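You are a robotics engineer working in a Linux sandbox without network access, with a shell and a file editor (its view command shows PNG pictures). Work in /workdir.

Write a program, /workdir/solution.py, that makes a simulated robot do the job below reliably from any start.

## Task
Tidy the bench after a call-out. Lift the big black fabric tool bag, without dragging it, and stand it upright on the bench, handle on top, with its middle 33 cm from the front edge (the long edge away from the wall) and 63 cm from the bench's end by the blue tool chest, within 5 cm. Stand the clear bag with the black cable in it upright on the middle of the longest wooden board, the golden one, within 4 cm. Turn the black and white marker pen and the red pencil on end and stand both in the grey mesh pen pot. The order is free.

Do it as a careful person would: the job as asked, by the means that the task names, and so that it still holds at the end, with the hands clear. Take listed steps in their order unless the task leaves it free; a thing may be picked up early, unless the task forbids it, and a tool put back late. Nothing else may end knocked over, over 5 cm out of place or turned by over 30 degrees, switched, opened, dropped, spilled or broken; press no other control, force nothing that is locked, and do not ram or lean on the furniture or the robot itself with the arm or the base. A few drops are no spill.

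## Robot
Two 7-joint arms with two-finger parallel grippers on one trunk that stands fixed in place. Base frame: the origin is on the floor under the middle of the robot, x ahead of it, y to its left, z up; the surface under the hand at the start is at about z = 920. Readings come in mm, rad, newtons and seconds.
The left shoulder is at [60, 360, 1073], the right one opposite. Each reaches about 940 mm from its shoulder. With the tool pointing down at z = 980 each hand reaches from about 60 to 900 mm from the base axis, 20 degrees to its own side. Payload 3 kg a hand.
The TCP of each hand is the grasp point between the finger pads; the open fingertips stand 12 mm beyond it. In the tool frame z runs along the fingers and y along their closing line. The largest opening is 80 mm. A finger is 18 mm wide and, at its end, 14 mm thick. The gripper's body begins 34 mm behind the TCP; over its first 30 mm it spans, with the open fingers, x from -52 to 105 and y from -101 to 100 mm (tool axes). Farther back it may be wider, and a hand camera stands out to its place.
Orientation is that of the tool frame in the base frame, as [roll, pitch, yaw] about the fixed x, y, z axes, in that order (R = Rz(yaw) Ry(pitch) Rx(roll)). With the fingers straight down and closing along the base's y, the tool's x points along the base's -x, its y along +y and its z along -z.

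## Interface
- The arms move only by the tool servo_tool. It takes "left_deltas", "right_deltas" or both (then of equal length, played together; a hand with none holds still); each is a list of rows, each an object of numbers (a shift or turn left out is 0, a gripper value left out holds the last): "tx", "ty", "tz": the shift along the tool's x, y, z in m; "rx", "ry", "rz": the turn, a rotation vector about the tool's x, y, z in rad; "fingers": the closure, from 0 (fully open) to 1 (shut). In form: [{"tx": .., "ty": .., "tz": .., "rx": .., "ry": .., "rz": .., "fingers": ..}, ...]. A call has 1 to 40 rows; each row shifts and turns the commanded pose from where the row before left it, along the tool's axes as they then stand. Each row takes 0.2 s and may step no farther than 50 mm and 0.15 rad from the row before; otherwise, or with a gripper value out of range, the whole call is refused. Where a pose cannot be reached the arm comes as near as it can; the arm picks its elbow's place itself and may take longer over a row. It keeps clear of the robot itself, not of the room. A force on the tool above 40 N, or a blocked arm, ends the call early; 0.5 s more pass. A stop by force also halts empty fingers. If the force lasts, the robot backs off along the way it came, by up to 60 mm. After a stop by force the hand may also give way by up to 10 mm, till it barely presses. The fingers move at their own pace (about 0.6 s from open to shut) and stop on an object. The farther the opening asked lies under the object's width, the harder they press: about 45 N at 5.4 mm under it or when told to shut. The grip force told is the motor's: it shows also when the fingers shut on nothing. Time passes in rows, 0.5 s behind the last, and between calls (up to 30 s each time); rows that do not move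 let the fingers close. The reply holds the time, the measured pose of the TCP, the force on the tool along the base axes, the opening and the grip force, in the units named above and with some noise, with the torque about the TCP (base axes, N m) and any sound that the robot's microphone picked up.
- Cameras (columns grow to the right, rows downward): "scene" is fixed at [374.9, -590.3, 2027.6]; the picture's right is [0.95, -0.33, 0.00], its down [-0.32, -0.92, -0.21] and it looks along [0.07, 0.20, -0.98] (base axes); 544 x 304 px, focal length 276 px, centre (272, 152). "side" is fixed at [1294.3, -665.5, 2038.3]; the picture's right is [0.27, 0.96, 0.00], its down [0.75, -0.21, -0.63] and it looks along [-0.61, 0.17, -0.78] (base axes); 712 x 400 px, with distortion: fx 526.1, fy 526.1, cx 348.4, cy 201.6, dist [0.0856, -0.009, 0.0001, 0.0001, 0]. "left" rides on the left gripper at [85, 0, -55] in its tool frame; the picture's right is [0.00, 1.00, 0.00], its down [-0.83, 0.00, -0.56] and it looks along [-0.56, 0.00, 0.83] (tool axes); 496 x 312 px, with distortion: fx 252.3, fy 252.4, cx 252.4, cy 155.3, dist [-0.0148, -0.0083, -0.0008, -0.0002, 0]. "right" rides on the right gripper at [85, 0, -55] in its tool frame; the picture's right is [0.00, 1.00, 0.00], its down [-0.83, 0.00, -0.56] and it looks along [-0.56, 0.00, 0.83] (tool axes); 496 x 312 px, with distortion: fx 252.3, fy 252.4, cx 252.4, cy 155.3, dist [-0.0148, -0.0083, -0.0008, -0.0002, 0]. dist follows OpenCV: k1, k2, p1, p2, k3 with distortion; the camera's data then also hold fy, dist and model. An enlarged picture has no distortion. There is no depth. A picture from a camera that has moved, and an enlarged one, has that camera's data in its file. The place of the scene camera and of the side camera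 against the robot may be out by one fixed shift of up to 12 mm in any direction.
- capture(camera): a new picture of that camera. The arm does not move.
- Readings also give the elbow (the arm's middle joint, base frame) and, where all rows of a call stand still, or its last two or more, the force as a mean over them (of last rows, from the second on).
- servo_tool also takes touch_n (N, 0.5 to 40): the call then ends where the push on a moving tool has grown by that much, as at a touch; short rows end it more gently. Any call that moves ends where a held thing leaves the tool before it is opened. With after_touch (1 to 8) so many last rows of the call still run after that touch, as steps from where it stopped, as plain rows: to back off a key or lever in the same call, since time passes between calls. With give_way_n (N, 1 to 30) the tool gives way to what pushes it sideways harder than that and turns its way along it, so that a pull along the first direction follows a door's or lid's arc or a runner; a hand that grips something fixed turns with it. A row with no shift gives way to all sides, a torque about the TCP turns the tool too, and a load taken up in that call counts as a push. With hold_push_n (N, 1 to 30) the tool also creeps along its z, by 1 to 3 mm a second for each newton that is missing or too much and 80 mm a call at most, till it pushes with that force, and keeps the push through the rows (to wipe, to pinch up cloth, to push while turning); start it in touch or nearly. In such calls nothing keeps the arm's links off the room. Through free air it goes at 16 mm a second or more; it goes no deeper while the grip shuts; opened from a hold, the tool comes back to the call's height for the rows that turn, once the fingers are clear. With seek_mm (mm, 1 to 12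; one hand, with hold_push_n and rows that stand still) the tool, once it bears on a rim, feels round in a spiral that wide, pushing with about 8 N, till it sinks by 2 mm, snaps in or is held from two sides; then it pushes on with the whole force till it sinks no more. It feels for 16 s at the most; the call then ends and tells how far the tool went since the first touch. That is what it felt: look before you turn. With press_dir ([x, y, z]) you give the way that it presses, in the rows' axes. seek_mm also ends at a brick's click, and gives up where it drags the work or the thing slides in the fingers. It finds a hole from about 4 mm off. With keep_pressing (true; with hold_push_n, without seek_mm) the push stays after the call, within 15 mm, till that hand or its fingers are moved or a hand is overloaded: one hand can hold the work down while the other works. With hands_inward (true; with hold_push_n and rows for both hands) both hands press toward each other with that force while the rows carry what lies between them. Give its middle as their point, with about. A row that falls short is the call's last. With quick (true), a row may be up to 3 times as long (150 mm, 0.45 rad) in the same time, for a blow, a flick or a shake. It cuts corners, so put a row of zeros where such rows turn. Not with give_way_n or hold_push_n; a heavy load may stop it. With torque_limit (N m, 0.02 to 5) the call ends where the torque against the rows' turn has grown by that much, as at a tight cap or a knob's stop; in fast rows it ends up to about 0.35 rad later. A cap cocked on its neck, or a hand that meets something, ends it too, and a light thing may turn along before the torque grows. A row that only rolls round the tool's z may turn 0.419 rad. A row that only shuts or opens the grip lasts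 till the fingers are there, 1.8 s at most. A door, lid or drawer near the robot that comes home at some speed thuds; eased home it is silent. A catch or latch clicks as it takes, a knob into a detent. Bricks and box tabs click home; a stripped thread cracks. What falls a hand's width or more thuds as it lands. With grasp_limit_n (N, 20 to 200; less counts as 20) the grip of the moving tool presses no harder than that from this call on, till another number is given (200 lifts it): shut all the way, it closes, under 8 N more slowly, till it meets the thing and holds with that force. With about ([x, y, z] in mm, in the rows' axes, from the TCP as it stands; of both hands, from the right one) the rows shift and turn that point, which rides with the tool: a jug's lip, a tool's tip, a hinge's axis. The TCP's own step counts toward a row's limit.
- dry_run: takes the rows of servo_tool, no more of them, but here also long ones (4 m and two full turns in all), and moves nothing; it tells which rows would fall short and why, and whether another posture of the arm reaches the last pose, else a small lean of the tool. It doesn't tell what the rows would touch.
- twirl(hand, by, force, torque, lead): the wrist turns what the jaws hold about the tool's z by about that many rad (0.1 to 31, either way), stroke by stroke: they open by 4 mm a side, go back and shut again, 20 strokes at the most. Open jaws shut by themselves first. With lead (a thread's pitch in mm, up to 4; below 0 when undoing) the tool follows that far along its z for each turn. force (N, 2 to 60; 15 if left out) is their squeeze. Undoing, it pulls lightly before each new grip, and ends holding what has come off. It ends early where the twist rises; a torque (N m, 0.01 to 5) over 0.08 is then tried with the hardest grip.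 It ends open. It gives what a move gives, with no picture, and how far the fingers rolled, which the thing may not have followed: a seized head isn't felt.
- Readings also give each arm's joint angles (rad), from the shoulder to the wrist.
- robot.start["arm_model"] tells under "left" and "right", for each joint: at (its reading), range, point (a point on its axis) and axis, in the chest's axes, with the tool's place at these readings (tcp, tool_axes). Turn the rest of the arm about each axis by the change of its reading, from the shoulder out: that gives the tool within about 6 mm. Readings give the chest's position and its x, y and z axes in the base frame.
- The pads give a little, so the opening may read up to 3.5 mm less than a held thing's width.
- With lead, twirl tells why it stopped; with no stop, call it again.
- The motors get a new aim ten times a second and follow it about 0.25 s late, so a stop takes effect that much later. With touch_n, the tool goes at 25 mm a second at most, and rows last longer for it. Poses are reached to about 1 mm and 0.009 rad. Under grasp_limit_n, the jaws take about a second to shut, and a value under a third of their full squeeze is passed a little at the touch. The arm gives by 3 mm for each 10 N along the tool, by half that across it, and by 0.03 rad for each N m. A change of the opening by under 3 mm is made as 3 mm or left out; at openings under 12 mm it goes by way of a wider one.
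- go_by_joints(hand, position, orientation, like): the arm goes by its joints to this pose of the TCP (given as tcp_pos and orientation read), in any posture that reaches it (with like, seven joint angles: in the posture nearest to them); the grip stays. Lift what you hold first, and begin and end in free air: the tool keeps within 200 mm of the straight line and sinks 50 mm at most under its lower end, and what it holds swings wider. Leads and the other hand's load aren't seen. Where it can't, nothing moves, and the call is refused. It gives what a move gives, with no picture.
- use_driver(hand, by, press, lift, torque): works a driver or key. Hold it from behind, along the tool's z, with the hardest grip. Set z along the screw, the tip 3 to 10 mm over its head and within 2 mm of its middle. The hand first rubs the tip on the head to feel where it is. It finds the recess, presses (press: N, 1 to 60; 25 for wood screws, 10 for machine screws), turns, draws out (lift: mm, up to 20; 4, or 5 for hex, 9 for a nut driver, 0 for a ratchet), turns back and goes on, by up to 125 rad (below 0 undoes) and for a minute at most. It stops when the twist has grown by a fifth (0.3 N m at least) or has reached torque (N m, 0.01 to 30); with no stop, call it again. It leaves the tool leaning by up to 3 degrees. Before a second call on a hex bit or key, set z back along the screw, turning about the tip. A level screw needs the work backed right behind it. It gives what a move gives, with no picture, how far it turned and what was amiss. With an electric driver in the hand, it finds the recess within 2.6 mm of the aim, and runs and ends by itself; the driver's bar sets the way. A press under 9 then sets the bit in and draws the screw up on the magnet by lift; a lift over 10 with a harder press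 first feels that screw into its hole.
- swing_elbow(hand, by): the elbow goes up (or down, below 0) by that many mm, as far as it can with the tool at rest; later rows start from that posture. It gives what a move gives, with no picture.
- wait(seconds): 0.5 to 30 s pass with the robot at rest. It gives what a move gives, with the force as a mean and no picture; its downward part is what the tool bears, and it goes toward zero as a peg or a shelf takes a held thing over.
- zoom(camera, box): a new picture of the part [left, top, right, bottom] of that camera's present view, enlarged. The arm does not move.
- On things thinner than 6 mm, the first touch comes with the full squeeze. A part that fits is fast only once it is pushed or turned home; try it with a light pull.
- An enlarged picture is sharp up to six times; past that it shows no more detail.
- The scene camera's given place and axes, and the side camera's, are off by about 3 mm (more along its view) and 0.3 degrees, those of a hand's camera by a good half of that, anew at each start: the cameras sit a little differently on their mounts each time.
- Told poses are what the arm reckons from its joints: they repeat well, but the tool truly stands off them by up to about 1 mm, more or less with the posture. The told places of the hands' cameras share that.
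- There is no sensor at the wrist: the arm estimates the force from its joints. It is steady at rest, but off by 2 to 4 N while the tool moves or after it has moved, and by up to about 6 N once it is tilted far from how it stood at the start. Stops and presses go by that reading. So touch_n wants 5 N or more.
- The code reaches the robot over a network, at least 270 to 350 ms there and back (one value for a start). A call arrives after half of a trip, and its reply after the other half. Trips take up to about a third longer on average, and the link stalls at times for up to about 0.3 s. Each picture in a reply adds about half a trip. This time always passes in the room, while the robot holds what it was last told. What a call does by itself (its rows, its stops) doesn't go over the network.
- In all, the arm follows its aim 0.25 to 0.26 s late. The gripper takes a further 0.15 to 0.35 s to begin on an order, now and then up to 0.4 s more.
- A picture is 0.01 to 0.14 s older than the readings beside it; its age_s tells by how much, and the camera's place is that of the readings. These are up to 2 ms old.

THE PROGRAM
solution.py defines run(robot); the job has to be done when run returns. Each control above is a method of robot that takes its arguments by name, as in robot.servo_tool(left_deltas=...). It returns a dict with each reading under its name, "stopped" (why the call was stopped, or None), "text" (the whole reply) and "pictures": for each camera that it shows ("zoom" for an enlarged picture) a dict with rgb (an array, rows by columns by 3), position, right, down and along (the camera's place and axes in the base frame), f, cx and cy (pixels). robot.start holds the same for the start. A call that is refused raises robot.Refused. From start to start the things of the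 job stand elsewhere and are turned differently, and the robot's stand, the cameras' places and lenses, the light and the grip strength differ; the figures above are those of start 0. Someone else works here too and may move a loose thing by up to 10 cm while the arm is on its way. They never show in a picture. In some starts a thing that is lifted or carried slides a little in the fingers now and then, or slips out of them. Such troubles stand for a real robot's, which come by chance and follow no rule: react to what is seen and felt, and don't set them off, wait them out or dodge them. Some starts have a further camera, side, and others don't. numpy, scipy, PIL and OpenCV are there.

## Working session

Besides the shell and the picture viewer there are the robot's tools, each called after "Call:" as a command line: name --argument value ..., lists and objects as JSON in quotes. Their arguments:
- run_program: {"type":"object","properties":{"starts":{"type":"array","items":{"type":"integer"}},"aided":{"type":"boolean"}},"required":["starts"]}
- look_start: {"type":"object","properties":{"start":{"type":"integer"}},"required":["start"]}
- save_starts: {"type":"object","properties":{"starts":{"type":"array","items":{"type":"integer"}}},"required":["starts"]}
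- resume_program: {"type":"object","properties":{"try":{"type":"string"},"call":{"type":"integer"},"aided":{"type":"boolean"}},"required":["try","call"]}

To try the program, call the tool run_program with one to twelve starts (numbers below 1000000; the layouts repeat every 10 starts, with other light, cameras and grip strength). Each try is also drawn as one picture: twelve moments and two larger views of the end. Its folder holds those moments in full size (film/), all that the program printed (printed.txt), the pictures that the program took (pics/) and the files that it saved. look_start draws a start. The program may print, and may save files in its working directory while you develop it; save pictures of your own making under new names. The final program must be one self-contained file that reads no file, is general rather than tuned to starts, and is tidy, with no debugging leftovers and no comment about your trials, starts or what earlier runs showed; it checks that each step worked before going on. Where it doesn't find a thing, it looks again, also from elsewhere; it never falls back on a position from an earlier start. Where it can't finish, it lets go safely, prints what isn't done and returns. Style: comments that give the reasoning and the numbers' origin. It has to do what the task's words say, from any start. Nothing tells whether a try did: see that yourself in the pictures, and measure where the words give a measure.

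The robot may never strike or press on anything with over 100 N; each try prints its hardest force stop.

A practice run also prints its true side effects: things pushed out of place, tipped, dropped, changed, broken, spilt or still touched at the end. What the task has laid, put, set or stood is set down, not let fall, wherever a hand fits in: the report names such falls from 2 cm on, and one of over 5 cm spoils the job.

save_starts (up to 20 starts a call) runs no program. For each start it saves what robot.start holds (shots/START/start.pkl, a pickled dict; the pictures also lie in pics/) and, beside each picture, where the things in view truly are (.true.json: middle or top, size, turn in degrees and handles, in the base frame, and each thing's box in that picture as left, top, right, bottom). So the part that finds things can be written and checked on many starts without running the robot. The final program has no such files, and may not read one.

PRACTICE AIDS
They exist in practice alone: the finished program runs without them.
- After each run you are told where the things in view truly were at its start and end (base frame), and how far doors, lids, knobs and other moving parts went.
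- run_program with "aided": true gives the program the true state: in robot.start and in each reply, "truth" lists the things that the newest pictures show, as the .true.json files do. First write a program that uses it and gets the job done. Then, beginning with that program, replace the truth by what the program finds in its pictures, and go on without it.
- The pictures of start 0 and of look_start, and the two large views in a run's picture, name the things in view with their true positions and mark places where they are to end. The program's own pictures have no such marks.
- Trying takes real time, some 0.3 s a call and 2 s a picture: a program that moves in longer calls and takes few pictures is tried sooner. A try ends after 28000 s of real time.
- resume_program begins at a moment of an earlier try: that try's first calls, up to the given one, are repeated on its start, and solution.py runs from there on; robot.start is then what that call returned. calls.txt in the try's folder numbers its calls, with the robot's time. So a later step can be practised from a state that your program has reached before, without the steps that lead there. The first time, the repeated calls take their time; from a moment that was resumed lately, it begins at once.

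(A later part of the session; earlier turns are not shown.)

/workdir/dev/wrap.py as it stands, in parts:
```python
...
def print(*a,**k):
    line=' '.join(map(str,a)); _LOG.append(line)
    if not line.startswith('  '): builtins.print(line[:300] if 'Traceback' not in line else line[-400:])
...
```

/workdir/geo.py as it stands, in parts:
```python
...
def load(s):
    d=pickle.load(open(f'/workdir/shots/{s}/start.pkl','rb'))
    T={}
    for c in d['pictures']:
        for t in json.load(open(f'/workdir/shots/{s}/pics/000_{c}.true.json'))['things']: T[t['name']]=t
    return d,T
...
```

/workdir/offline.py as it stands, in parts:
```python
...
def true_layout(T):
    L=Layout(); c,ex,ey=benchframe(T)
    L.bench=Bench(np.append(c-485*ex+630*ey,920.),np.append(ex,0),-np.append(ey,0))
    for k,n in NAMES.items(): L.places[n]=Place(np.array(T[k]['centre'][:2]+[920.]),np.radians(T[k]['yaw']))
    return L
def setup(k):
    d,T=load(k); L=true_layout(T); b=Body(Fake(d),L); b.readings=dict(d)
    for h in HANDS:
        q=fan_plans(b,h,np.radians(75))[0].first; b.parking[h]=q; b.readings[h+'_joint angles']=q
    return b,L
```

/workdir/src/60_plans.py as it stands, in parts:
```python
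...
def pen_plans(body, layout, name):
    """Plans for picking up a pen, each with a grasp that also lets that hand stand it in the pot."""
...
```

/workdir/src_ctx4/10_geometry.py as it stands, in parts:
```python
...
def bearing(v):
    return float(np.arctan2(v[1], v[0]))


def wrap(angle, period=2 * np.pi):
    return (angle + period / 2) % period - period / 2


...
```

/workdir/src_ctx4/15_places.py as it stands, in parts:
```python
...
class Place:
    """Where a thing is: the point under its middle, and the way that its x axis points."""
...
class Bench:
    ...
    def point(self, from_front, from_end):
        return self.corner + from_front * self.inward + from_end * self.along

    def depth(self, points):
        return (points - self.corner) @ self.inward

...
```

```bash
cd /workdir; cat src/45_finding.py; cat dev/hooks.py dev/wrap.py; cat build.py offline.py slips.py
```

```text
def rod(start, end, radius):
    """The corners of a piece of a pen that lies along x."""
    around = np.linspace(0, 2 * np.pi, 8, endpoint=False)
    return np.array([(x, radius * np.cos(a), radius + radius * np.sin(a)) for x in (start, end) for a in around])


def disc(radius, height):
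    return radius * heading(np.linspace(0, 2 * np.pi, 24, endpoint=False)) + height * UP


@dataclass
class Look:
    """What a thing looks like."""
    parts: list
    size: tuple         # half its length and half its width
    period: float       # it looks the same again after this turn; 0 if it is round
    enough: float       # the least agreement in close views that counts as seeing it
    close: tuple        # how it is best looked at: from how many sides, at what tilt (degrees), from how far

    @property
    def corners(self):
        return np.vstack([part.corners for part in self.parts])

    @property
    def slender(self):
        return self.size[0] > 2 * self.size[1]


# The corners of the three crumpled shapes were fitted to their outlines in pictures from all sides.
BAG_CORNERS = np.array([
    (-131, -127, 20), (-142, 126, 51), (139, -117, 51), (139, 128, 54), (-107, -100, 134), (-28, 120, 128),
    (110, 99, 131), (116, -73, 148), (-87, 16, 196), (-64, -50, 191), (27, -60, 194), (-43, 62, 240), (42, 61, 240)])
FILM_CORNERS = np.array([
    (47, 22, -4), (-47, -8, 20), (-37, -22, 25), (-36, 32, 2), (15, -30, 14), (31, -39, 57), (-20, -39, 85),
    (-44, 35, 124), (35, 41, 148), (-36, -32, 155), (24, -36, 166), (48, -5, 160), (-51, 19, 200), (-42, -3, 195),
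    (-3, 38, 181), (47, 19, 199)])
COIL_CORNERS = np.array([
    (-20, 18, 26), (-27, 12, 44), (-24, -20, 40), (17, -19, 47), (23, 19, 30), (-31, -11, 130), (-24, -21, 139),
    (-21, 19, 139), (23, -20, 139), (24, 21, 142), (28, 7, 131), (-19, 0, 163), (-2, 17, 167), (4, -17, 165),
    (17, 9, 163)])
BOARD_CORNERS = np.array(list(product((-BOARD_HALF[0], BOARD_HALF[0]), (-BOARD_HALF[1], BOARD_HALF[1]), (0, BOARD_HEIGHT))))
LOOKS = {
    "bag": Look([Part(BAG_CORNERS, "grey", 0.6, 30)], (110, 100), 2 * np.pi, 0.24, (3, 45, 430)),
    "pouch": Look([Part(COIL_CORNERS, "grey", 0.4), Part(FILM_CORNERS, "veil", 0.4)],
                  (40, 30), 2 * np.pi, 0.31, (3, 38, 330)),
    "pot": Look([Part(np.vstack([disc(40, 2), disc(41.5, 97)]), "veil", 0.25, 12, 0.5)],
                (40, 40), 0.0, 0.35, (2, 25, 350)),
    "board": Look([Part(BOARD_CORNERS, "gold", 0.1, 30)], BOARD_HALF, np.pi, 0.4, (2, 25, 480)),
    "marker": Look([Part(rod(-68, 68, 8.3), "veil", 0.5, 8, 0.7), Part(rod(-60, 20, 8.3), "white", 0.3, 8, 0.7),
                    Part(rod(20, 68, 8.3), "black", 0.6, 8, 0.7)], (68, 8), 2 * np.pi, 0.32, (1, 20, 390)),
    "pencil": Look([Part(rod(-68, 68, 3.8), "red", 0.5, 3.5, 1.0)], (68, 4), np.pi, 0.38, (1, 20, 390)),
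}


def frames_at(rows, height):
    """Upright frames at this height for rows of (x, y, yaw)."""
    frames = np.tile(np.eye(4), (len(rows), 1, 1))
    frames[:, :3, :3] = Rotation.from_rotvec(np.outer(rows[:, 2], UP)).as_matrix()
    frames[:, :3, 3] = np.column_stack([rows[:, :2], np.full(len(rows), height)])
    return frames


def climb(score, start, scales, step, finest):
    """The peak of score(rows, step) near start, on ever finer grids of step times scales; and its height."""
    around = np.array(list(product(*[(0, -scale, scale) if scale else (0,) for scale in scales])))
    best = np.array(start, float)
    while True:
        for _ in range(6):
            scores = score(best + step * around, step)
            best += step * around[np.argmax(scores)]
            if np.argmax(scores) == 0:
                break
        if step <= finest:
            return best, float(scores.max())
        step /= 2


def fitted(parts, views, frames_of, start, scales, step, finest=0.7):
    """The row of numbers near start whose frame fits the views best, and its agreement."""
    def score(rows, step):
        return agreement(parts, frames_of(rows), views, max(1.6 * step, 4.0), 48 if step > 2 else 96)

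    return climb(score, start, scales, step, finest)


def refined(look, place, views, step, finest=0.7):
    """The place near this one that fits the views best."""
    turn = bool(look.period) / max(look.size[0], 40)
    (x, y, yaw), score = fitted(look.parts, views, lambda rows: frames_at(rows, place.foot[2]),
                                [*place.foot[:2], place.yaw], (1, 1, turn), step, finest)
    return Place(np.array([x, y, place.foot[2]]), yaw, score)


def grid(half, grain):
    """Level points, grain apart, out to half[0] along x and half[1] along y."""
    x, y = np.meshgrid(*(np.arange(-int(size / grain), int(size / grain) + 1) * grain for size in half))
    return np.stack([x, y, np.zeros_like(x)], -1)


def standing_out(view, part, spots, window):
    """How far the part's colour at a grid of spots is above its mean over a window of them, -1 to 1."""
    values = view.read(part.colour, view.project(spots)[0])
    known = np.isfinite(values).astype(np.float32)
    mean = cv2.blur(np.nan_to_num(values), (window, window)) / (cv2.blur(known, (window, window)) + 1e-6)
    return np.tanh((values - mean) / (2 * part.step))


def flat_fits(look, views, spots, yaws, grain):
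    """How well a flat thing fits at each yaw and spot: the views are laid together at its height and filtered."""
    offsets = grid([np.hypot(*look.size) + 4 * grain] * 2, grain)
    fits = np.full((len(yaws), *spots.shape[:2]), np.inf, np.float32)
    for part in look.parts:
        middle, half = (part.corners.max(0) + part.corners.min(0)) / 2, np.ptp(part.corners, axis=0) / 2
        layers = np.array([standing_out(view, part, spots + middle[2] * UP, int(6 * half[1] / grain) + 5) for view in views])
        mosaic = (np.nansum(layers, 0) / (np.isfinite(layers).sum(0) + 0.5)).astype(np.float32)
        for fit, yaw in zip(fits, yaws):
            outside = (np.abs(offsets @ upright(np.zeros(3), yaw)[:3, :3] - middle) - half)[..., :2].max(-1)
            patch, border = outside <= 0, (outside > grain) & (outside < 4 * grain)
            np.minimum(fit, cv2.filter2D(mosaic, -1, (patch / patch.sum() - border / border.sum()).astype(np.float32)), fit)
    return fits


def guesses(look, views, area):
    """The ten likeliest places on a grid over the area, which is a block."""
    length, width = look.size
    grain = max(width / 6, 3.0) if look.slender else width / 3
    spots = carried(upright(area.middle, area.yaw), grid(np.add(area.half, length * look.slender), grain))
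    if look.slender:
        yaws = np.arange(0, look.period, max(width / length / 2, 0.08))
        fits = flat_fits(look, views, spots, yaws, grain)
    else:
        yaws = np.radians([0, 60, 120] if look.period else [0])
        frames = [shifted(np.tile(upright(np.zeros(3), area.yaw + yaw), (spots[..., 0].size, 1, 1)), spots.reshape(-1, 3))
                  for yaw in yaws]
        fits = np.array([agreement(look.parts, each, views, 1.3 * grain, 24).reshape(spots.shape[:2]) for each in frames])
    strength, found = np.where(area.distance(spots) <= 0, fits.max(0), 0), []
    while len(found) < 10 and strength.max() > 0.02:
        peak = np.unravel_index(np.argmax(strength), strength.shape)
        found.append(Place(spots[peak], area.yaw + yaws[np.argmax(fits[:, peak[0], peak[1]])]))
        strength[np.linalg.norm(spots - spots[peak], axis=-1) < max(length, 45)] = 0
    return found


def best_turn(look, place, views):
    """The best fit near this place, whichever way the thing may be turned."""
    step = float(np.clip(look.size[1] / 4, 4, 16))
    turns = np.arange(0, look.period or 0.1, np.pi if look.slender else np.pi / 6)
    rough = [refined(look, Place(place.foot, place.yaw + turn), views, step, step / 2) for turn in turns]
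    return by_score(refined(look, each, views, step / 2) for each in by_score(rough)[:4])[0]


def by_score(places):
    return sorted(places, key=lambda place: -place.score)


def search(look, views, area):
    """The three best fits in the area, best first."""
    # The fixed cameras may be 15 mm out: good for guessing, but not for placing.
    close = [view for view in views if view.on_hand]
    step, distinct = float(np.clip(look.size[1] / 3, 6, 24)), []
    for place in by_score(refined(look, guess, close, step, step / 2) for guess in guesses(look, views, area)):
        if area.distance(place.foot) < 20 and all(gap(place.foot, better.foot) > 25 for better in distinct):
            distinct.append(place)
    return by_score(best_turn(look, place, close) for place in distinct[:3])


def pen_in_pot(name, pot, views):
    """The foot and the top of the pen as it stands in the pot, if it does; and the agreement."""
    length, radius = PENS[name]
    room = POT_RADIUS - radius
    parts = [part for part in LOOKS[name].parts if part.colour != "veil"]      # the mesh is as grey as a pen

    def ends(rows):
        """Rows give where the pen's axis meets the pot's floor and where it passes the rim."""
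        low, high = (np.column_stack([offset * room / np.maximum(np.linalg.norm(offset, axis=1, keepdims=True), room),
                                      np.full(len(rows), height)]) + pot.foot
                     for offset, height in ((rows[:, :2], POT_FLOOR), (rows[:, 2:], POT_HEIGHT)))
        return low, low + length * unit(high - low)

    def fit(way_up):
        def frames_of(rows):
            low, top = ends(rows)
            x = way_up * unit(top - low)
            y = unit(np.cross(x, [1, 0, 0]))
            frames = np.tile(np.eye(4), (len(rows), 1, 1))
            frames[:, :3] = np.stack([x, y, np.cross(x, y), (low + top) / 2 - radius * np.cross(x, y)], -1)
            return frames

        spots = [spot[:2] for spot in grid((room, room), room / 4).reshape(-1, 3) if np.linalg.norm(spot) < 1.1 * room]
        rows = np.array([np.concatenate(pair) for pair in product(spots[::2], spots)])
        likely = rows[np.argsort(-agreement(parts, frames_of(rows), views, 8.0, 32))[:4]]
        return [fitted(parts, views, frames_of, row, (1, 1, 1, 1), 4, 1) for row in likely]

    row, score = max(fit(1) + fit(-1), key=lambda found: found[1])
    return tuple(end[0] for end in ends(row[None])), score


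def edge_agreement(views, starts, runs, outward, band):
    """How much of an edge of the bench the views show, for lines from starts (number, 3) along runs.

    Only a camera above the bench sees the top's own edge; from outside, the frame below it shows.
    """
    points = starts[:, None] + np.linspace(0, 1, 50)[:, None] * runs[:, None]
    total, seen = np.zeros((2, len(points)))
    for view in views:
        steps = sum(side * view.read("grey", view.project(points + side * share * band * outward[:, None])[0])
                    for side, share in product((1, -1), (0.35, 1.0))) / 2
        weight = (((view.position - starts) * outward).sum(1) < 20) * view.focus[0] / view.project(points)[1].T
        total += np.nansum(weight * np.tanh(steps / 0.5).T, 0)
        seen += (weight * np.isfinite(steps).T).sum(0)
    return total / (seen + 5)


def front_edge(views, bag):
    """The bench as far as its front edge tells, with the corner put abreast of the bag; and the agreement.

    The front edge is the straight step from wood to floor that runs between the bag and the robot.
    """
    def benches(rows):
        inward = heading(rows[:, 0])
        return bag - rows[:, 1:] * inward, inward, np.cross(inward, UP)

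    def score(rows, step):
        abreast, inward, along = benches(rows)
        between_them = (abreast * inward).sum(1) > 50
        return between_them * edge_agreement(views, abreast - 400 * along, 800 * along, -inward, 2 * step + 2)

    rows = np.array(list(product(bearing(bag) + np.radians(np.arange(-90, 90, 2)), np.arange(80.0, 600, 10))))
    best, height = climb(score, rows[np.argmax(score(rows, 7))], (1 / 400, 1), 6, 1)
    return Bench(*(each[0] for each in benches(best[None]))), height


def bench_end(views, bench):
    """The bench with its corner at the free end, on the left, where the tool chest stands; and the agreement."""
    def score(rows, step):
        corners, inward = np.column_stack([rows[:, :2], np.full(len(rows), BENCH_Z)]), heading(rows[:, 2])
        along = np.cross(inward, UP)
        # Clutter hides the end's back part, so only its front third is used.
        return (edge_agreement(views, corners + 10 * inward, 320 * inward, -along, 2 * step + 3)
                + edge_agreement(views, corners + 10 * along, 1200 * along, -inward, 2 * step + 3))

    corners = bench.corner - np.arange(-100, 1500, 8)[:, None] * bench.along
    inward, along = (np.tile(way, (len(corners), 1)) for way in (bench.inward, bench.along))
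    ends = edge_agreement(views, corners + 10 * inward, 320 * inward, -along, 14)
    (x, y, yaw), _ = climb(score, [*corners[np.argmax(ends), :2], bearing(bench.inward)], (1, 1, 1 / 700), 4, 0.5)
    return Bench(np.array([x, y, BENCH_Z]), heading(yaw), heading(yaw - np.pi / 2)), float(ends.max())
def _err(job_robot,name,place):
    t=job_robot.T.get(name)
    if t is None or place is None: return 'none'
    look=LOOKS[name]; e=np.linalg.inv(upright(np.array(t['centre'][:2]+[920.]),np.radians(t['yaw'])))@np.append(place.foot,1)
    return f"{e[0]:.0f},{e[1]:.0f},{np.degrees(wrap(place.yaw-np.radians(t['yaw']),look.period)) if look.period else 0:.0f}° s{place.score:.2f}"
def _hook(cls,meth,after=None,tag=None):
    old=getattr(cls,meth)
    def new(self,*a,**k):
        spy=self.body.robot
        if tag: spy.tag=tag(*a)
        r=old(self,*a,**k)
        if after: after(self,spy,r,*a)
        return r
    setattr(cls,meth,new)
_last={}
_search=search
def search(look,views,area):
    r=_search(look,views,area); _last['r']=r; return r
def _ex(self,spy,r,name,guess,*a):
    f=self.layout.places[name] if r else (_last['r'] or [None])[0]
    print(f"  c{spy.n} examine {name} guess[{_err(spy,name,guess)}] -> {'ok' if r else 'NO'} [{_err(spy,name,f)}] n={len(r or [])}")
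_hook(Eyes,'examine',_ex,lambda n,*a:'examine '+n)
_hook(Eyes,'glance',lambda s,spy,r,h,n:print(f"  c{spy.n} glance {n} [{_err(spy,n,r)}]"),lambda h,n:'glance '+n)
_hook(Eyes,'survey',lambda s,spy,r:print(f"  c{spy.n} survey"),lambda:'survey')
_hook(Eyes,'sweep',lambda s,spy,r:print(f"  c{spy.n} sweep"),lambda:'sweep')
def _fb(self,spy,r):
    b=spy.T.get('bench wing top')
    if b: 
        g=np.array(b['top'])-155*heading(np.radians(b['yaw']+90)); print(f"  c{spy.n} bench goal error {gap(self.layout.bench.point(330,630),g):.0f}")
_hook(Eyes,'find_bench',_fb)
_pip=pen_in_pot
def pen_in_pot(name,pot,views):
    r=_pip(name,pot,views); t=_SPY[0].T.get(name)
    print(f"  pen_in_pot {name} s{r[1]:.2f}", t and f"err {np.round((r[0][0]+r[0][1])/2-t['centre'])} true off {gap(t['centre'],pot.foot):.0f}"); return r
_hook(Job,'take',lambda s,spy,r,h,n,*a:print(f"  c{spy.n} take {n} {h} w={r} F={s.body.readings[h+'_gripper_force']}"))
_begin=Job.begin
def _b(self,plans,name):
    p=_begin(self,plans,name); print(f"  c{self.body.robot.n} begin {name} {p.hand} {np.round(np.degrees(np.arcsin(p.detail[1][0,2])))*np.sign(p.detail[1][0,0]) if name in PENS and p.detail else ''} merit {p.merit:.2f} t={self.body.readings['t']:.0f}"); return p
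Job.begin=_b
_reaches=Body.reaches
def _r(self,hand,frames):
    r=_reaches(self,hand,frames)
    if not r: print(f"  c{self.robot.n} dry run: NO", self.robot.text[:200])
    return r
Body.reaches=_r
import pickle, time, traceback, builtins
_LOG=[]
def print(*a,**k):
    line=' '.join(map(str,a)); _LOG.append(line)
    if not line.startswith('  '): builtins.print(line[:300] if 'Traceback' not in line else line[-400:])
_NAMES={'packed tool bag':'bag','bagged cable':'pouch','oak sign board':'board','pen pot':'pot','marker pen':'marker','pencil':'pencil'}
class Spy:
    """Dev only: logs truth changes and picture metadata."""
    def __init__(s, robot):
        s.r=robot; s.start=robot.start; s.Refused=robot.Refused; s.T={}; s.n=0; s.tag='start'; s.pics=[]; s.rd=robot.start; s.calls=[]; s.last={}; s.touch=False; s.rel={}
        s.note(robot.start,'start')
    def note(s, rep, what):
        t=rep.get('truth') or []; t=t['things'] if isinstance(t,dict) else t
        for k in t: s.T[_NAMES.get(k['name'],k['name'])]=k
        if 'left_tcp_pos' in rep: s.rd=rep
        for n,k in s.T.items():
            if 'centre' not in k or n=='pine offcut': continue
            v=np.array(k['centre']); o=s.last.get(n)
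            if o is not None and (np.linalg.norm(v-o[0])>4 or abs(k.get('tilt',0)-o[2])>4):
                d=min(np.linalg.norm(np.array(s.rd[h+'_tcp_pos'])-v) for h in HANDS)
                held=any(s.rd[h+'_gripper_force']>5 and s.rd[h+'_width']>2 and np.linalg.norm(np.array(s.rd[h+'_tcp_pos'])-v)<160 for h in HANDS)
                if not held and not (n=='bag' and d<140): print(f"  ~ call {s.n} {what}: {n} moved {np.round(v-o[0])} to {k['centre']} yaw {o[1]}->{k.get('yaw')} tilt {k.get('tilt')} hand dist {d:.0f} t={s.rd['t']}")
            for h in HANDS:
                tcp=np.array(s.rd[h+'_tcp_pos'])
                if 'left_tcp_pos' in rep and n in ('pouch','marker','pencil'):
                    if s.rd[h+'_gripper_force']>5 and s.rd[h+'_width']>2 and np.linalg.norm(tcp-v)<130 and n==('pouch' if s.rd[h+'_width']>40 else 'marker' if s.rd[h+'_width']>12 else 'pencil'):
                        rel=Rotation.from_euler('xyz',s.rd[h+'_orientation']).inv().apply(v-tcp); o2=s.rel.get((h,n))
                        if o2 is not None and np.linalg.norm(rel-o2)>3.5: print(f"  ~ call {s.n} {n} in hand {o2.round()} -> {rel.round()} w {s.rd[h+'_width']}")
                        if o2 is None or np.linalg.norm(rel-o2)>3.5: s.rel[h,n]=rel
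                    else: s.rel.pop((h,n),None)
            s.last[n]=(v,k.get('yaw'),k.get('tilt',0))
        rd={k:v for k,v in s.rd.items() if k not in('pictures','truth','text','arm_model')}
        s.calls.append((s.n,what,rep.get('stopped'),rd,dict(s.T)))
        for c,p in (rep.get('pictures') or {}).items():
            s.pics.append(dict(call=s.n,camera=c,tag=s.tag,meta={k:v for k,v in p.items() if k!='rgb'},png=cv2.imencode('.png',p['rgb'])[1],truth=dict(s.T),readings=rd))
        if rep.get('stopped') and not s.touch: print(f"  ! call {s.n} {what} stopped: {rep['stopped'][:110]}")
        elif rep.get('stopped') and 'held' in rep['stopped']: print(f"  ! call {s.n} {what} stopped: {rep['stopped'][:110]}")
        txt=s.text=rep.get('text','')
        for w in ('thud','sound','click','heard'):
            if w in txt.lower() and what!='start': print(f"  ! call {s.n} text:",[l for l in txt.split('\n') if w in l.lower()]); break
    def __getattr__(s, name):
        f=getattr(s.r,name)
        def g(**kw):
            s.touch='touch_n' in kw
            try: rep=f(**kw)
            except s.Refused as e: print('  ! refused',name,e,kw if name=='go_by_joints' else ''); raise
            if name=='go_by_joints' and np.abs(np.array(rep[kw['hand']+'_joint angles'])-kw['like']).max()>0.45: print('  ! posture differs',np.round(kw['like'],2),rep[kw['hand']+'_joint angles'])
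            s.n+=1; s.note(rep,name+(' '+kw['camera'] if 'camera' in kw else '')); return rep
        return g
_SPY=[]
_run=run
def run(robot):
    spy=Spy(robot); _SPY.append(spy); t0=time.time()
    try: _run(spy)
    except Exception: print(traceback.format_exc())
    finally:
        pickle.dump(dict(pics=spy.pics,calls=spy.calls,start={k:v for k,v in robot.start.items() if k not in('pictures',)}),open('log.pkl','wb'))
        T=spy.T; open('full.txt','w').write('\n'.join(_LOG)+'\n')
        if 'bench wing top' in T:
            b=T['bench wing top']; ex=heading(np.radians(b['yaw']+90)); g=np.array(b['top'])-155*ex
            print('END bag off',round(gap(T['bag']['centre'],g)),'tilt',T['bag']['tilt'],'| pouch off',round(gap(T['pouch']['centre'],T['board']['centre'])),'tilt',T['pouch']['tilt'],T['pouch']['foot_top_z'],
                  *[f"| {n} off {gap(T[n]['centre'],T['pot']['centre']):.0f} tilt {T[n]['tilt']} z {T[n]['foot_top_z']}" for n in PENS],'| calls',spy.n,'pics',len(spy.pics),'t',spy.rd['t'],'real',round(time.time()-t0))
"""build.py final | spy | truth"""
import sys,glob
mode=sys.argv[1]; parts=[]
for f in sorted(glob.glob('/workdir/src/*.py')):
    if mode=='truth' and f.split('/')[-1][0] in '45': continue
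    if mode=='truth' and '70_job' in f: parts.append(open('/workdir/dev/eyes_truth.py').read())
    if mode=='truth' and '68_' in f: continue
    parts.append(open(f).read())
if mode=='spy': parts.append(open('/workdir/dev/hooks.py').read())
if mode!='final': parts.append(open('/workdir/dev/wrap.py').read())
text='\n\n\n'.join(p.strip('\n') for p in parts)+'\n'
text=text.replace('Rotation\n\n\nHANDS','Rotation\n\nHANDS')
open('/workdir/solution.py','w').write(text); compile(text,'solution.py','exec'); print(len(text.split('\n')),'lines')
import pickle,time,glob,sys
from geo import load,benchframe
exec(''.join(open(f).read()+'\n\n' for f in sorted(glob.glob('/workdir/src/*.py'))))
NAMES={'packed tool bag':'bag','bagged cable':'pouch','oak sign board':'board','pen pot':'pot','marker pen':'marker','pencil':'pencil'}
class Fake:
    class Refused(Exception): pass
    def __init__(s,d): s.start=dict(d)
def true_layout(T):
    L=Layout(); c,ex,ey=benchframe(T)
    L.bench=Bench(np.append(c-485*ex+630*ey,920.),np.append(ex,0),-np.append(ey,0))
    for k,n in NAMES.items(): L.places[n]=Place(np.array(T[k]['centre'][:2]+[920.]),np.radians(T[k]['yaw']))
    return L
def setup(k):
    d,T=load(k); L=true_layout(T); b=Body(Fake(d),L); b.readings=dict(d)
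    for h in HANDS:
        q=fan_plans(b,h,np.radians(75))[0].first; b.parking[h]=q; b.readings[h+'_joint angles']=q
    return b,L
"""slips.py glob : takes, slips, slides, mover"""
import glob,sys,re
for r in sorted(glob.glob('runs/'+sys.argv[1]+'/full.txt')):
    out=[]
    for l in open(r):
        m=re.search(r'take (\w+).*F=([\d.]+)',l)
        if m: out.append(m[1]+('('+m[2][:2]+')' if m[1]=='bag' else '')); continue
        if 'left the tool' in l and '! call' in l: out.append('SLIP'+re.search(r'call (\d+)',l)[1])
        elif 'in hand' in l: out.append('slide')
        elif 'no longer' in l: out.append('MOVED-'+l.split()[2])
        elif 'dry run' in l: out.append('dry')
        elif '~ call' in l and 'pouch moved' in l: out.append('t'+re.search(r'tilt (\d+)',l)[1])
        elif l.startswith('Trouble') and 'slipped' not in l: out.append('['+l[9:40].strip()+']')
    print(r[5:-9],' '.join(out)[:330])
```

```bash
cd /workdir; cp -r src src_ctx5; ls runs | tail -40 | tr '\n' ' '; echo; grep -n -v "examine\|survey" runs/017_start9/full.txt | cut -c1-230 | sed -n 1,90p
```

```text
011_start11 012_start10 012_start12 012_start13 012_start14 012_start15 012_start16 012_start17 012_start18 012_start19 012_start6 012_start7 012_start8 013_start1 013_start4 014_start0 014_start11 014_start14 014_start2 014_start3 014_start5 014_start6 014_start7 014_start8 014_start9 015_start6 016_start6 017_start14 017_start21 017_start22 017_start25 017_start28 017_start3 017_start30 017_start33 017_start4 017_start6 017_start7 017_start9 018_start9 
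2:  c18 bench goal error 3
9:  c57 begin bag left  merit 0.97 t=192
10:  c59 glance bag [5,0,0° s0.33]
11:  c62 take bag's handle left w=10.9 F=39.2
13:  c97 begin pouch right  merit 0.82 t=275
14:  c98 glance pouch [-0,-2,-1° s0.35]
15:  c100 glance pouch [0,-3,3° s0.42]
16:  c102 take pouch right w=64.7 F=19.3
17:  ~ call 103 servo_tool: pouch moved [-33. -18.   4.] to [575.0, -300.0, 1024.0] yaw 119.0->119.0 tilt 21 hand dist 127 t=288.0
18:  ~ call 104 servo_tool: pouch moved [-114.  -60.  -62.] to [461.0, -360.0, 962.0] yaw 119.0->126.0 tilt 90 hand dist 249 t=288.9
19:  ! call 104 servo_tool stopped: stopped in row 1 (right hand): the held thing left the tool; the commanded pose is now the measured one
20:Trouble: it has slipped out of the fingers
28:  c194 sweep
32:Trouble: the pouch is not to be seen
33:  ! refused go_by_joints it found no way there; nothing moved {'hand': 'left', 'position': [243.9281775939403, -213.40175123579309, 1085.9920124582504], 'like': [1.0886916053691658, -0.04201674271719703, 0.1695701968762197, 2.2
34:  ! refused go_by_joints it found no way there; nothing moved {'hand': 'left', 'position': [243.9281775939403, -213.40175123579309, 1085.9920124582504], 'like': [1.0886916053691658, -0.04201674271719703, 0.1695701968762197, 2.2
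35:  ! refused go_by_joints it found no way there; nothing moved {'hand': 'left', 'position': [243.9281775939403, -213.40175123579309, 1085.9920124582504], 'like': [1.0886916053691658, -0.04201674271719703, 0.1695701968762197, 2.2
36:  c232 dry run: NO left hand would fall short: row 1, 2, 3, 4, 5 (row 1: the arm would meet the other arm; short by 6.0 mm and 0.017 rad; no clear posture reaches the last pose from here; it does with the tool turned by
37:  ! refused go_by_joints it found no way there; nothing moved {'hand': 'left', 'position': [243.928177594119, -213.40175123574488, 1085.8492424045912], 'like': [0.8087505715994685, -0.04738643030725015, 0.40508091218214864, 2.2
38:  ! refused go_by_joints it found no way there; nothing moved {'hand': 'left', 'position': [247.65540522076537, -213.08093256400798, 1091.1452938697407], 'like': [0.9968752857997343, -0.05169321515362507, 0.23904045609107433, 2
39:  ! refused go_by_joints it found no way there; nothing moved {'hand': 'left', 'position': [247.37674640525552, -211.81517995532897, 1091.8067905682356], 'like': [1.0909376428998672, -0.05384660757681253, 0.15602022804553717, 2
40:  ! refused go_by_joints it found no way there; nothing moved {'hand': 'left', 'position': [247.65540522076537, -213.08093256400798, 1091.1452938697407], 'like': [0.9968752857997343, -0.05169321515362507, 0.23904045609107433, 2
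41:  ! refused go_by_joints it found no way there; nothing moved {'hand': 'left', 'position': [243.928177594119, -213.40175123574488, 1085.8492424045912], 'like': [0.8087505715994685, -0.04738643030725015, 0.40508091218214864, 2.2
42:  ! refused go_by_joints it found no way there; nothing moved {'hand': 'left', 'position': [243.928177594119, -213.40175123574488, 1085.8492424045912], 'like': [0.8087505715994685, -0.04738643030725015, 0.40508091218214864, 2.2
43:  c237 dry run: NO left hand would fall short: row 1, 2, 3, 4, 5 (row 1: the arm would meet the other arm; short by 7.0 mm and 0.017 rad; no clear posture reaches the last pose from here; it does with the tool turned by
44:Trouble: no way to handle the marker was found
45:  c246 begin pencil right 35.0 merit 0.97 t=604
46:  c248 glance pencil [1,1,0° s0.69]
47:  c250 glance pencil [1,1,0° s0.78]
48:  c252 take pencil right w=5.3 F=38.7
49:  c256 begin pencil right  merit 0.98 t=628
50:  c257 glance pot [4,-1,0° s0.74]
51:  c260 glance pot [6,-2,0° s0.59]
52:  ~ call 263 servo_tool: pencil moved [  3.   5. -14.] to [416.0, -133.0, 995.0] yaw -92.0->-93.0 tilt 56 hand dist 72 t=645.3
54:  pen_in_pot pencil s0.75 err [ 1. -2.  2.] true off 14
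61:  c359 sweep
65:Trouble: the pouch is not to be seen
68:  pen_in_pot pencil s0.73 err [-1. -0.  2.] true off 12
73:  c464 sweep
77:Trouble: the pouch is not to be seen
78:  ! refused go_by_joints it found no way there; nothing moved {'hand': 'left', 'position': [241.91829789154258, -215.7619477263853, 1085.9920124576993], 'like': [0.6501174537622033, -0.04377159717707312, 0.6150990649541431, 2.2
79:  ! refused go_by_joints it found no way there; nothing moved {'hand': 'left', 'position': [241.91829789154258, -215.7619477263853, 1085.9920124576993], 'like': [0.6501174537622033, -0.04377159717707312, 0.6150990649541431, 2.2
80:  ! refused go_by_joints it found no way there; nothing moved {'hand': 'left', 'position': [241.91829789154258, -215.7619477263853, 1085.9920124576993], 'like': [0.6501174537622033, -0.04377159717707312, 0.6150990649541431, 2.2
81:Trouble: the left arm fell short by 30 mm
84:  ! refused go_by_joints it found no way there; nothing moved {'hand': 'left', 'position': [243.6655582273404, -217.62069005292426, 1085.992012442031], 'like': [0.28111217550359535, -0.05628736351728064, 0.9778105569155643, 2.2
85:  ! refused go_by_joints it found no way there; nothing moved {'hand': 'left', 'position': [243.6655582273404, -217.62069005292426, 1085.992012442031], 'like': [0.28111217550359535, -0.05628736351728064, 0.9778105569155643, 2.2
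86:  ! refused go_by_joints it found no way there; nothing moved {'hand': 'left', 'position': [243.6655582273404, -217.62069005292426, 1085.992012442031], 'like': [0.28111217550359535, -0.05628736351728064, 0.9778105569155643, 2.2
87:Trouble: the left arm fell short by 37 mm
90:  ! refused go_by_joints it found no way there; nothing moved {'hand': 'left', 'position': [244.66203074067914, -217.48828878784616, 1085.9920124567054], 'like': [0.4913076494412477, -0.039921381862240334, 0.7708403351454511, 2
91:  ! refused go_by_joints it found no way there; nothing moved {'hand': 'left', 'position': [244.66203074067914, -217.48828878784616, 1085.9920124567054], 'like': [0.4913076494412477, -0.039921381862240334, 0.7708403351454511, 2
92:  ! refused go_by_joints it found no way there; nothing moved {'hand': 'left', 'position': [256.04637691949904, -235.3645608968459, 1106.0903147001713], 'like': [0.49165382472062386, 0.019539309068879834, 0.7894201675727256, 2.
93:  ! refused go_by_joints it found no way there; nothing moved {'hand': 'left', 'position': [244.66203074067914, -217.48828878784616, 1085.9920124567054], 'like': [0.4913076494412477, -0.039921381862240334, 0.7708403351454511, 2
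94:Trouble: the left arm fell short by 33 mm
97:  ! refused go_by_joints it found no way there; nothing moved {'hand': 'left', 'position': [244.40455578807985, -218.34155393224194, 1085.9920124448704], 'like': [0.28759194813612166, -0.05020285413627636, 0.9716696176934912, 2
98:  ! refused go_by_joints it found no way there; nothing moved {'hand': 'left', 'position': [244.40455578807985, -218.34155393224194, 1085.9920124448704], 'like': [0.28759194813612166, -0.05020285413627636, 0.9716696176934912, 2
99:  ! refused go_by_joints it found no way there; nothing moved {'hand': 'left', 'position': [257.9364953261901, -230.5022921021449, 1111.8533520925196], 'like': [0.31129597406806087, -0.01660142706813818, 0.9543348088467456, 2.1
100:  ! refused go_by_joints it found no way there; nothing moved {'hand': 'left', 'position': [244.40455578807985, -218.34155393224194, 1085.9920124448704], 'like': [0.28759194813612166, -0.05020285413627636, 0.9716696176934912, 
101:Trouble: the left arm fell short by 38 mm
110:  c632 sweep
114:Trouble: the pouch is not to be seen
117:  pen_in_pot pencil s0.74 err [ 0. -2.  1.] true off 14
122:  c735 sweep
126:Trouble: the pouch is not to be seen
127:  ! refused go_by_joints it found no way there; nothing moved {'hand': 'left', 'position': [242.6762224077779, -214.03749729055698, 1085.992012331379], 'like': [0.0715136413983695, -0.11609688882307967, 1.1856787627160854, 2.2
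128:  ! refused go_by_joints it found no way there; nothing moved {'hand': 'left', 'position': [242.6762224077779, -214.03749729055698, 1085.992012331379], 'like': [0.0715136413983695, -0.11609688882307967, 1.1856787627160854, 2.2
129:  ! refused go_by_joints it found no way there; nothing moved {'hand': 'left', 'position': [242.6762224077779, -214.03749729055698, 1085.992012331379], 'like': [0.0715136413983695, -0.11609688882307967, 1.1856787627160854, 2.2
130:Trouble: the left arm fell short by 28 mm
133:  ! refused go_by_joints it found no way there; nothing moved {'hand': 'left', 'position': [245.16203074076043, -217.98828879011307, 1085.9920124550192], 'like': [0.4023081763149776, -0.04139696574925197, 0.8589001790916033, 2
134:  ! refused go_by_joints it found no way there; nothing moved {'hand': 'left', 'position': [245.16203074076043, -217.98828879011307, 1085.9920124550192], 'like': [0.4023081763149776, -0.04139696574925197, 0.8589001790916033, 2
135:  ! refused go_by_joints it found no way there; nothing moved {'hand': 'left', 'position': [245.16203074076043, -217.98828879011307, 1085.9920124550192], 'like': [0.4023081763149776, -0.04139696574925197, 0.8589001790916033, 2
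136:Trouble: the left arm fell short by 23 mm
139:  ! refused go_by_joints it found no way there; nothing moved {'hand': 'left', 'position': [243.90455578795184, -217.84155393096376, 1085.9920124457435], 'like': [0.2956233702450624, -0.05285046227381404, 0.964048972469707, 2.
140:  ! refused go_by_joints it found no way there; nothing moved {'hand': 'left', 'position': [243.90455578795184, -217.84155393096376, 1085.9920124457435], 'like': [0.2956233702450624, -0.05285046227381404, 0.964048972469707, 2.
141:  ! refused go_by_joints it found no way there; nothing moved {'hand': 'left', 'position': [257.8821928288248, -229.84645666033202, 1111.2475047184562], 'like': [0.32131168512253117, -0.01842523113690702, 0.9435244862348535, 2
142:  ! refused go_by_joints it found no way there; nothing moved {'hand': 'left', 'position': [243.90455578795184, -217.84155393096376, 1085.9920124457435], 'like': [0.2956233702450624, -0.05285046227381404, 0.964048972469707, 2.
143:Trouble: the left arm fell short by 40 mm
146:  ! refused go_by_joints it found no way there; nothing moved {'hand': 'left', 'position': [244.66203074067766, -217.48828878775316, 1085.9920124567773], 'like': [0.4971252446687423, -0.03967967557470301, 0.765058293259992, 2.
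147:  ! refused go_by_joints it found no way there; nothing moved {'hand': 'left', 'position': [244.66203074067766, -217.48828878775316, 1085.9920124567773], 'like': [0.4971252446687423, -0.03967967557470301, 0.765058293259992, 2.
148:  ! refused go_by_joints it found no way there; nothing moved {'hand': 'left', 'position': [244.66203074067766, -217.48828878775316, 1085.9920124567773], 'like': [0.4971252446687423, -0.03967967557470301, 0.765058293259992, 2.
149:Trouble: the left arm fell short by 22 mm
158:  c899 sweep
162:Trouble: the pouch is not to be seen
165:  pen_in_pot pencil s0.74 err [-5. -2.  1.] true off 15
166:Not done: pouch, marker
```

```bash
cd /workdir; grep -n "examine marker\|examine pot\|examine board\|examine bag" runs/017_start9/full.txt | cut -c1-200 | head; cat > t29.py <<'E'
from offline import *
import pickle
b,L=setup(9)
print({k:(v.foot.round(),round(np.degrees(v.yaw))) for k,v in L.places.items()})
L.places['bag']=Place(L.bench.point(314,646),bearing(L.bench.inward))
del L.places['pouch']
m=L.places['marker']
for d in ([0,0,0],[4,0,0],[-4,0,0],[0,4,0],[0,-4,0],[0,0,-4],[0,0,4]):
    L.places['marker']=Place(m.foot+[d[0],d[1],0],m.yaw+np.radians(d[2]))
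    P=pen_plans(b,L,'marker')
    print(d,len(P),[(p.hand[0],round(p.merit,2),p.detail[0],int(np.round(np.degrees(np.arcsin(p.detail[1][0,2])))),int(np.sign(p.detail[1][0,0]))) for p in P[:14]], 'right:',[round(p.merit,2) for p in P if p.hand=='right'][:3])
E
python t29.py
```

```text
3:  c27 examine bag guess[-0,2,0° s0.33] -> ok [1,2,-0° s0.35] n=3
5:  c41 examine pot guess[1,-0,0° s0.78] -> ok [2,-1,0° s0.84] n=2
6:  c46 examine board guess[-3,-0,-1° s0.61] -> ok [-3,-2,-0° s0.67] n=2
7:  c49 examine marker guess[3,1,-3° s0.45] -> ok [4,-2,-4° s0.41] n=1
12:  c91 examine bag guess[0,5,-0° s1.00] -> ok [0,2,0° s0.32] n=3
21:  c113 examine board guess[-3,-2,-0° s0.67] -> ok [-3,-1,-0° s0.63] n=2
53:  c271 examine pot guess[4,-1,0° s0.74] -> ok [1,0,0° s0.83] n=2
55:  c281 examine bag guess[0,2,0° s0.32] -> ok [3,0,0° s0.31] n=3
56:  c288 examine board guess[-3,-1,-0° s0.63] -> ok [0,-1,0° s0.61] n=2
66:  c394 examine marker guess[4,-2,-4° s0.41] -> ok [4,-1,-3° s0.49] n=1
{'bag': (array([508., 127., 920.]), 87), 'pouch': (array([ 607., -282.,  920.]), 119), 'board': (array([778., -40., 920.]), -101), 'pot': (array([ 414., -148.,  920.]), 116), 'marker': (array([ 275., -254.,  920.]), 134), 'pencil': (array([276.,  -6., 920.]), -58)}
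[0, 0, 0] 15 [('l', np.float64(0.74), 1, 35, 1), ('l', np.float64(0.74), 1, 35, 1), ('l', np.float64(0.74), 1, 35, 1), ('l', np.float64(0.74), 1, 35, 1), ('r', np.float64(0.63), 0, 45, 1), ('r', np.float64(0.61), 0, 45, 1), ('r', np.float64(0.6), 0, 45, 1), ('r', np.float64(0.59), 0, 35, 1), ('r', np.float64(0.56), 0, 35, 1), ('r', np.float64(0.56), 0, 35, 1), ('r', np.float64(0.54), 0, 45, 1), ('r', np.float64(0.54), 0, 45, 1), ('r', np.float64(0.48), 0, 35, 1), ('r', np.float64(0.48), 0, 35, 1)] right: [np.float64(0.63), np.float64(0.61), np.float64(0.6)]
[4, 0, 0] 15 [('l', np.float64(0.76), 1, 35, 1), ('l', np.float64(0.76), 1, 35, 1), ('l', np.float64(0.76), 1, 35, 1), ('l', np.float64(0.76), 1, 35, 1), ('r', np.float64(0.67), 0, 45, 1), ('r', np.float64(0.65), 0, 45, 1), ('r', np.float64(0.64), 0, 45, 1), ('r', np.float64(0.63), 0, 35, 1), ('r', np.float64(0.6), 0, 35, 1), ('r', np.float64(0.6), 0, 35, 1), ('r', np.float64(0.59), 0, 45, 1), ('r', np.float64(0.58), 0, 45, 1), ('r', np.float64(0.52), 0, 35, 1), ('r', np.float64(0.52), 0, 35, 1)] right: [np.float64(0.67), np.float64(0.65), np.float64(0.64)]
[-4, 0, 0] 15 [('l', np.float64(0.72), 1, 35, 1), ('l', np.float64(0.72), 1, 35, 1), ('l', np.float64(0.72), 1, 35, 1), ('l', np.float64(0.72), 1, 35, 1), ('r', np.float64(0.59), 0, 45, 1), ('r', np.float64(0.57), 0, 45, 1), ('r', np.float64(0.56), 0, 45, 1), ('r', np.float64(0.56), 0, 35, 1), ('r', np.float64(0.52), 0, 35, 1), ('r', np.float64(0.52), 0, 35, 1), ('r', np.float64(0.5), 0, 45, 1), ('r', np.float64(0.5), 0, 45, 1), ('r', np.float64(0.44), 0, 35, 1), ('r', np.float64(0.44), 0, 35, 1)] right: [np.float64(0.59), np.float64(0.57), np.float64(0.56)]
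[0, 4, 0] 15 [('l', np.float64(0.76), 1, 35, 1), ('l', np.float64(0.76), 1, 35, 1), ('l', np.float64(0.76), 1, 35, 1), ('l', np.float64(0.76), 1, 35, 1), ('r', np.float64(0.63), 0, 45, 1), ('r', np.float64(0.6), 0, 45, 1), ('r', np.float64(0.6), 0, 45, 1), ('r', np.float64(0.59), 0, 35, 1), ('r', np.float64(0.56), 0, 35, 1), ('r', np.float64(0.56), 0, 35, 1), ('r', np.float64(0.54), 0, 45, 1), ('r', np.float64(0.54), 0, 45, 1), ('r', np.float64(0.48), 0, 35, 1), ('r', np.float64(0.48), 0, 35, 1)] right: [np.float64(0.63), np.float64(0.6), np.float64(0.6)]
[0, -4, 0] 15 [('l', np.float64(0.72), 1, 35, 1), ('l', np.float64(0.72), 1, 35, 1), ('l', np.float64(0.72), 1, 35, 1), ('l', np.float64(0.72), 1, 35, 1), ('r', np.float64(0.63), 0, 45, 1), ('r', np.float64(0.61), 0, 45, 1), ('r', np.float64(0.61), 0, 45, 1), ('r', np.float64(0.6), 0, 35, 1), ('r', np.float64(0.56), 0, 35, 1), ('r', np.float64(0.56), 0, 35, 1), ('r', np.float64(0.55), 0, 45, 1), ('r', np.float64(0.55), 0, 45, 1), ('r', np.float64(0.49), 0, 35, 1), ('r', np.float64(0.48), 0, 35, 1)] right: [np.float64(0.63), np.float64(0.61), np.float64(0.61)]
[0, 0, -4] 9 [('l', np.float64(0.78), 1, 35, 1), ('l', np.float64(0.78), 1, 35, 1), ('l', np.float64(0.78), 1, 35, 1), ('l', np.float64(0.78), 1, 35, 1), ('l', np.float64(0.59), 1, 45, 1), ('l', np.float64(0.59), 1, 45, 1), ('l', np.float64(0.59), 1, 45, 1), ('l', np.float64(0.59), 1, 45, 1), ('l', np.float64(0.08), 1, 35, 1)] right: []
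[0, 0, 4] 16 [('r', np.float64(0.72), 0, 45, 1), ('l', np.float64(0.7), 1, 35, 1), ('l', np.float64(0.7), 1, 35, 1), ('l', np.float64(0.7), 1, 35, 1), ('l', np.float64(0.7), 1, 35, 1), ('r', np.float64(0.7), 0, 45, 1), ('r', np.float64(0.69), 0, 45, 1), ('r', np.float64(0.69), 0, 45, 1), ('r', np.float64(0.67), 0, 35, 1), ('r', np.float64(0.64), 0, 45, 1), ('r', np.float64(0.64), 0, 35, 1), ('r', np.float64(0.64), 0, 45, 1), ('r', np.float64(0.63), 0, 35, 1), ('r', np.float64(0.57), 0, 35, 1)] right: [np.float64(0.72), np.float64(0.7), np.float64(0.69)]
```

```bash
cd /workdir; cat > t30.py <<'E'
from offline import *
for k in range(10):
    d,T=load(k); L=true_layout(T); B=L.bench
    s=[]
    for n,t in T.items():
        c=np.array(t.get('centre') or t.get('top'),float)
        dep=B.depth(c); fe=(c-B.corner)@B.along
        if 0<dep<760 and 400<fe<1500 and 'size' in t and n!='bench wing top':
            s.append(f"{n[:14]}({dep:.0f},{fe:.0f},y{np.degrees(wrap(np.radians(t.get('yaw',0))-bearing(B.inward),np.pi)):.0f})"+(str([round(x) for x in t['size']]) if k==0 else ''))
    print(k,' '.join(s))
E
python t30.py
```

```text
0 packed tool ba(281,775,y87)[270, 257, 245] bagged cable(349,1058,y-64)[104, 84, 200] oak sign board(555,940,y-90)[300, 140, 18] marker pen(64,1184,y84)[135, 20, 18] pen pot(308,1225,y-49)[80, 80, 98] pencil(82,957,y-64)[172, 8, 8]
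1 packed tool ba(261,762,y87) bagged cable(386,1039,y2) oak sign board(555,940,y-90) marker pen(170,1175,y-10) pen pot(208,1012,y-4) pencil(66,692,y72)
2 packed tool ba(257,810,y-90) bagged cable(220,1025,y53) oak sign board(555,940,y-90) marker pen(59,1060,y74) pen pot(167,1190,y61) pencil(52,882,y53)
3 packed tool ba(298,803,y-1) bagged cable(365,1016,y-1) oak sign board(555,940,y-90) marker pen(44,1184,y37) pen pot(168,1117,y-90) pencil(30,870,y67)
4 packed tool ba(291,799,y-86) bagged cable(214,1220,y-3) oak sign board(471,1055,y-6) marker pen(51,1177,y-78) pen pot(121,1043,y73) pencil(55,872,y56)
5 packed tool ba(256,810,y-90) bagged cable(346,1168,y2) oak sign board(555,940,y-90) marker pen(73,944,y67) pen pot(241,1029,y-38) pencil(86,618,y-1)
6 packed tool ba(267,854,y86) bagged cable(362,1119,y76) oak sign board(599,910,y-84) marker pen(48,1229,y-22) pen pot(123,1113,y-34) pencil(72,821,y70) spare collet(475,1190,y-90)
7 packed tool ba(328,850,y-86) bagged cable(385,1144,y19) oak sign board(555,940,y-90) marker pen(49,1215,y7) pen pot(39,1119,y-25) pencil(123,974,y59)
8 packed tool ba(312,748,y86) bagged cable(260,1224,y51) oak sign board(555,940,y-90) marker pen(71,1073,y-14) pen pot(248,967,y43) pencil(55,603,y51)
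9 packed tool ba(273,783,y87) bagged cable(372,1192,y-61) oak sign board(543,950,y79) marker pen(40,1164,y-46) pen pot(179,1058,y-64) pencil(41,916,y-58) spare collet(475,1190,y-90) maple plaque(555,630,y-90)
```

View /workdir/start0/pics/000_side.png

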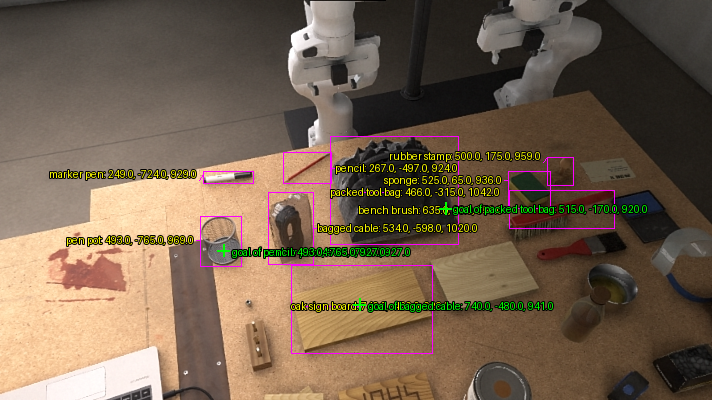

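```bash
cd /workdir; grep -H "pouch in hand\|bag in hand" runs/01[3-7]*/full.txt | cut -c6-140 | head -20; python slips.py '017_*'; python slips.py '014_*'; cat lg.py | head -30; cat t25.py
```

```text
014_start5/full.txt:  ~ call 102 pouch in hand [42.  0. 84.] -> [44.  0. 88.] w 61.2
014_start7/full.txt:  ~ call 246 pouch in hand [-1.  1. 91.] -> [-1.  0. 97.] w 61.4
017_start21/full.txt:  ~ call 130 pouch in hand [29. -1. 88.] -> [30.  0. 94.] w 61.1
017_start22/full.txt:  ~ call 102 pouch in hand [32.  1. 88.] -> [32.  0. 95.] w 60.5
017_start3/full.txt:  ~ call 102 pouch in hand [39.  0. 86.] -> [42.  0. 91.] w 61.0
017_start14 bag(23) pouch marker pencil SLIP190 pencil slide
017_start21 bag(26) pouch t0 SLIP98 pouch slide marker [no way to handle the pencil was] pencil SLIP225 dry pencil
017_start22 bag(23) pouch slide marker pencil
017_start25 bag(35) pouch marker slide pencil
017_start28 bag(39) pouch marker pencil
017_start3 bag(29) pouch slide marker SLIP140 MOVED-marker marker pencil slide
017_start30 bag(36) pouch marker pencil
017_start33 bag(39) pouch t11 SLIP107 [stopped in row 10 (left hand):] [stopped in row 10 (left hand):] [stopped in row 10 (left hand):] marker pencil slide pouch t0
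017_start4 bag(33) pouch MOVED-marker marker SLIP172 marker pencil slide
017_start6 bag(40) pouch dry dry MOVED-marker marker pencil
017_start7 bag(23) pouch marker [no way to handle the pencil was] pencil
017_start9 bag(39) pouch t21 t90 SLIP104 [the pouch is not to be seen] dry dry [no way to handle the marker was] pencil [the pouch is not to be seen] [the pouch is not to be seen] [the left arm fell short by 30 m] [the left arm fell short by 37 m] [the left arm fell short by 33 m] [the left arm fell short by 38 m] [the pouch is not to be s
014_start0 bag(45) pouch marker slide MOVED-pencil pencil slide
014_start11 bag(39) pouch marker slide pencil slide
014_start14 bag(22) pouch t2 SLIP108 MOVED-board [no way to handle the marker was] [no way to handle the pencil was] pouch MOVED-board marker SLIP188 [no way to handle the pencil was] pouch MOVED-board [no way to handle the marker was] [no way to handle the pencil was]
014_start2 bag(32) pouch MOVED-marker pencil slide marker slide
014_start3 bag(29) pouch marker slide SLIP140 pencil slide marker SLIP196 [no way to handle the marker was]
014_start5 bag(26) pouch slide marker slide MOVED-pencil pencil slide slide
014_start6 bag(39) pouch [the fingers shut to 0 mm, which] pencil slide [the fingers shut to 0 mm, which] [the fingers shut to 0 mm, which]
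014_start7 bag(24) [stopped in row 14 (right hand):] [no way to handle the pouch was] marker SLIP99 [no way to handle the pencil was] bag(24) SLIP127 pouch t0 SLIP151 marker slide slide pencil slide pouch slide
014_start8 bag(39) pouch marker slide [the fingers shut to 14 mm, whic] pencil slide slide
014_start9 bag(39) pouch [the fingers shut to 0 mm, which] pencil slide slide [the fingers shut to 0 mm, which] [the fingers shut to 0 mm, which]
import pickle,sys,numpy as np
L=pickle.load(open(f'runs/{sys.argv[1]}/log.pkl','rb')); a,b=int(sys.argv[2]),int(sys.argv[3]); h=sys.argv[4]; names=sys.argv[5:]
for n,w,st,rd,T in L['calls']:
    if a<=n<=b:
        print(n,w,rd['t'],rd[h+'_tcp_pos'],np.round(np.degrees(rd[h+'_orientation'])),'F',rd[h+'_force'],'T',rd[h+'_wrist_torque'],'w',rd[h+'_width'],rd[h+'_gripper_force'],*[(T[k].get('centre'),T[k].get('yaw'),T[k].get('tilt'),T[k].get('foot_top_z')) for k in names if k in T],'STOP' if st else '')
from offline import *
for k in range(int(sys.argv[1]),int(sys.argv[2])):
    b,L=setup(k); m=lambda p:f"{p[0].merit:5.2f}{p[0].hand[0]}" if p else ' ---- '
    s=f"{k} first: bag{m(bag_plans(b,L))} pouch{m(pouch_plans(b,L))} marker{m(pen_plans(b,L,'marker'))} pencil{m(pen_plans(b,L,'pencil'))}"
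    L.places['bag']=Place(L.bench.point(314,646),bearing(L.bench.inward)); s+=f" | after bag: pouch{m(pouch_plans(b,L))}"
    L.places['pouch']=Place(L.places['board'].foot+18*UP,0.)
    print(s,f"| last: marker{m(pen_plans(b,L,'marker'))} pencil{m(pen_plans(b,L,'pencil'))}",flush=True)
```

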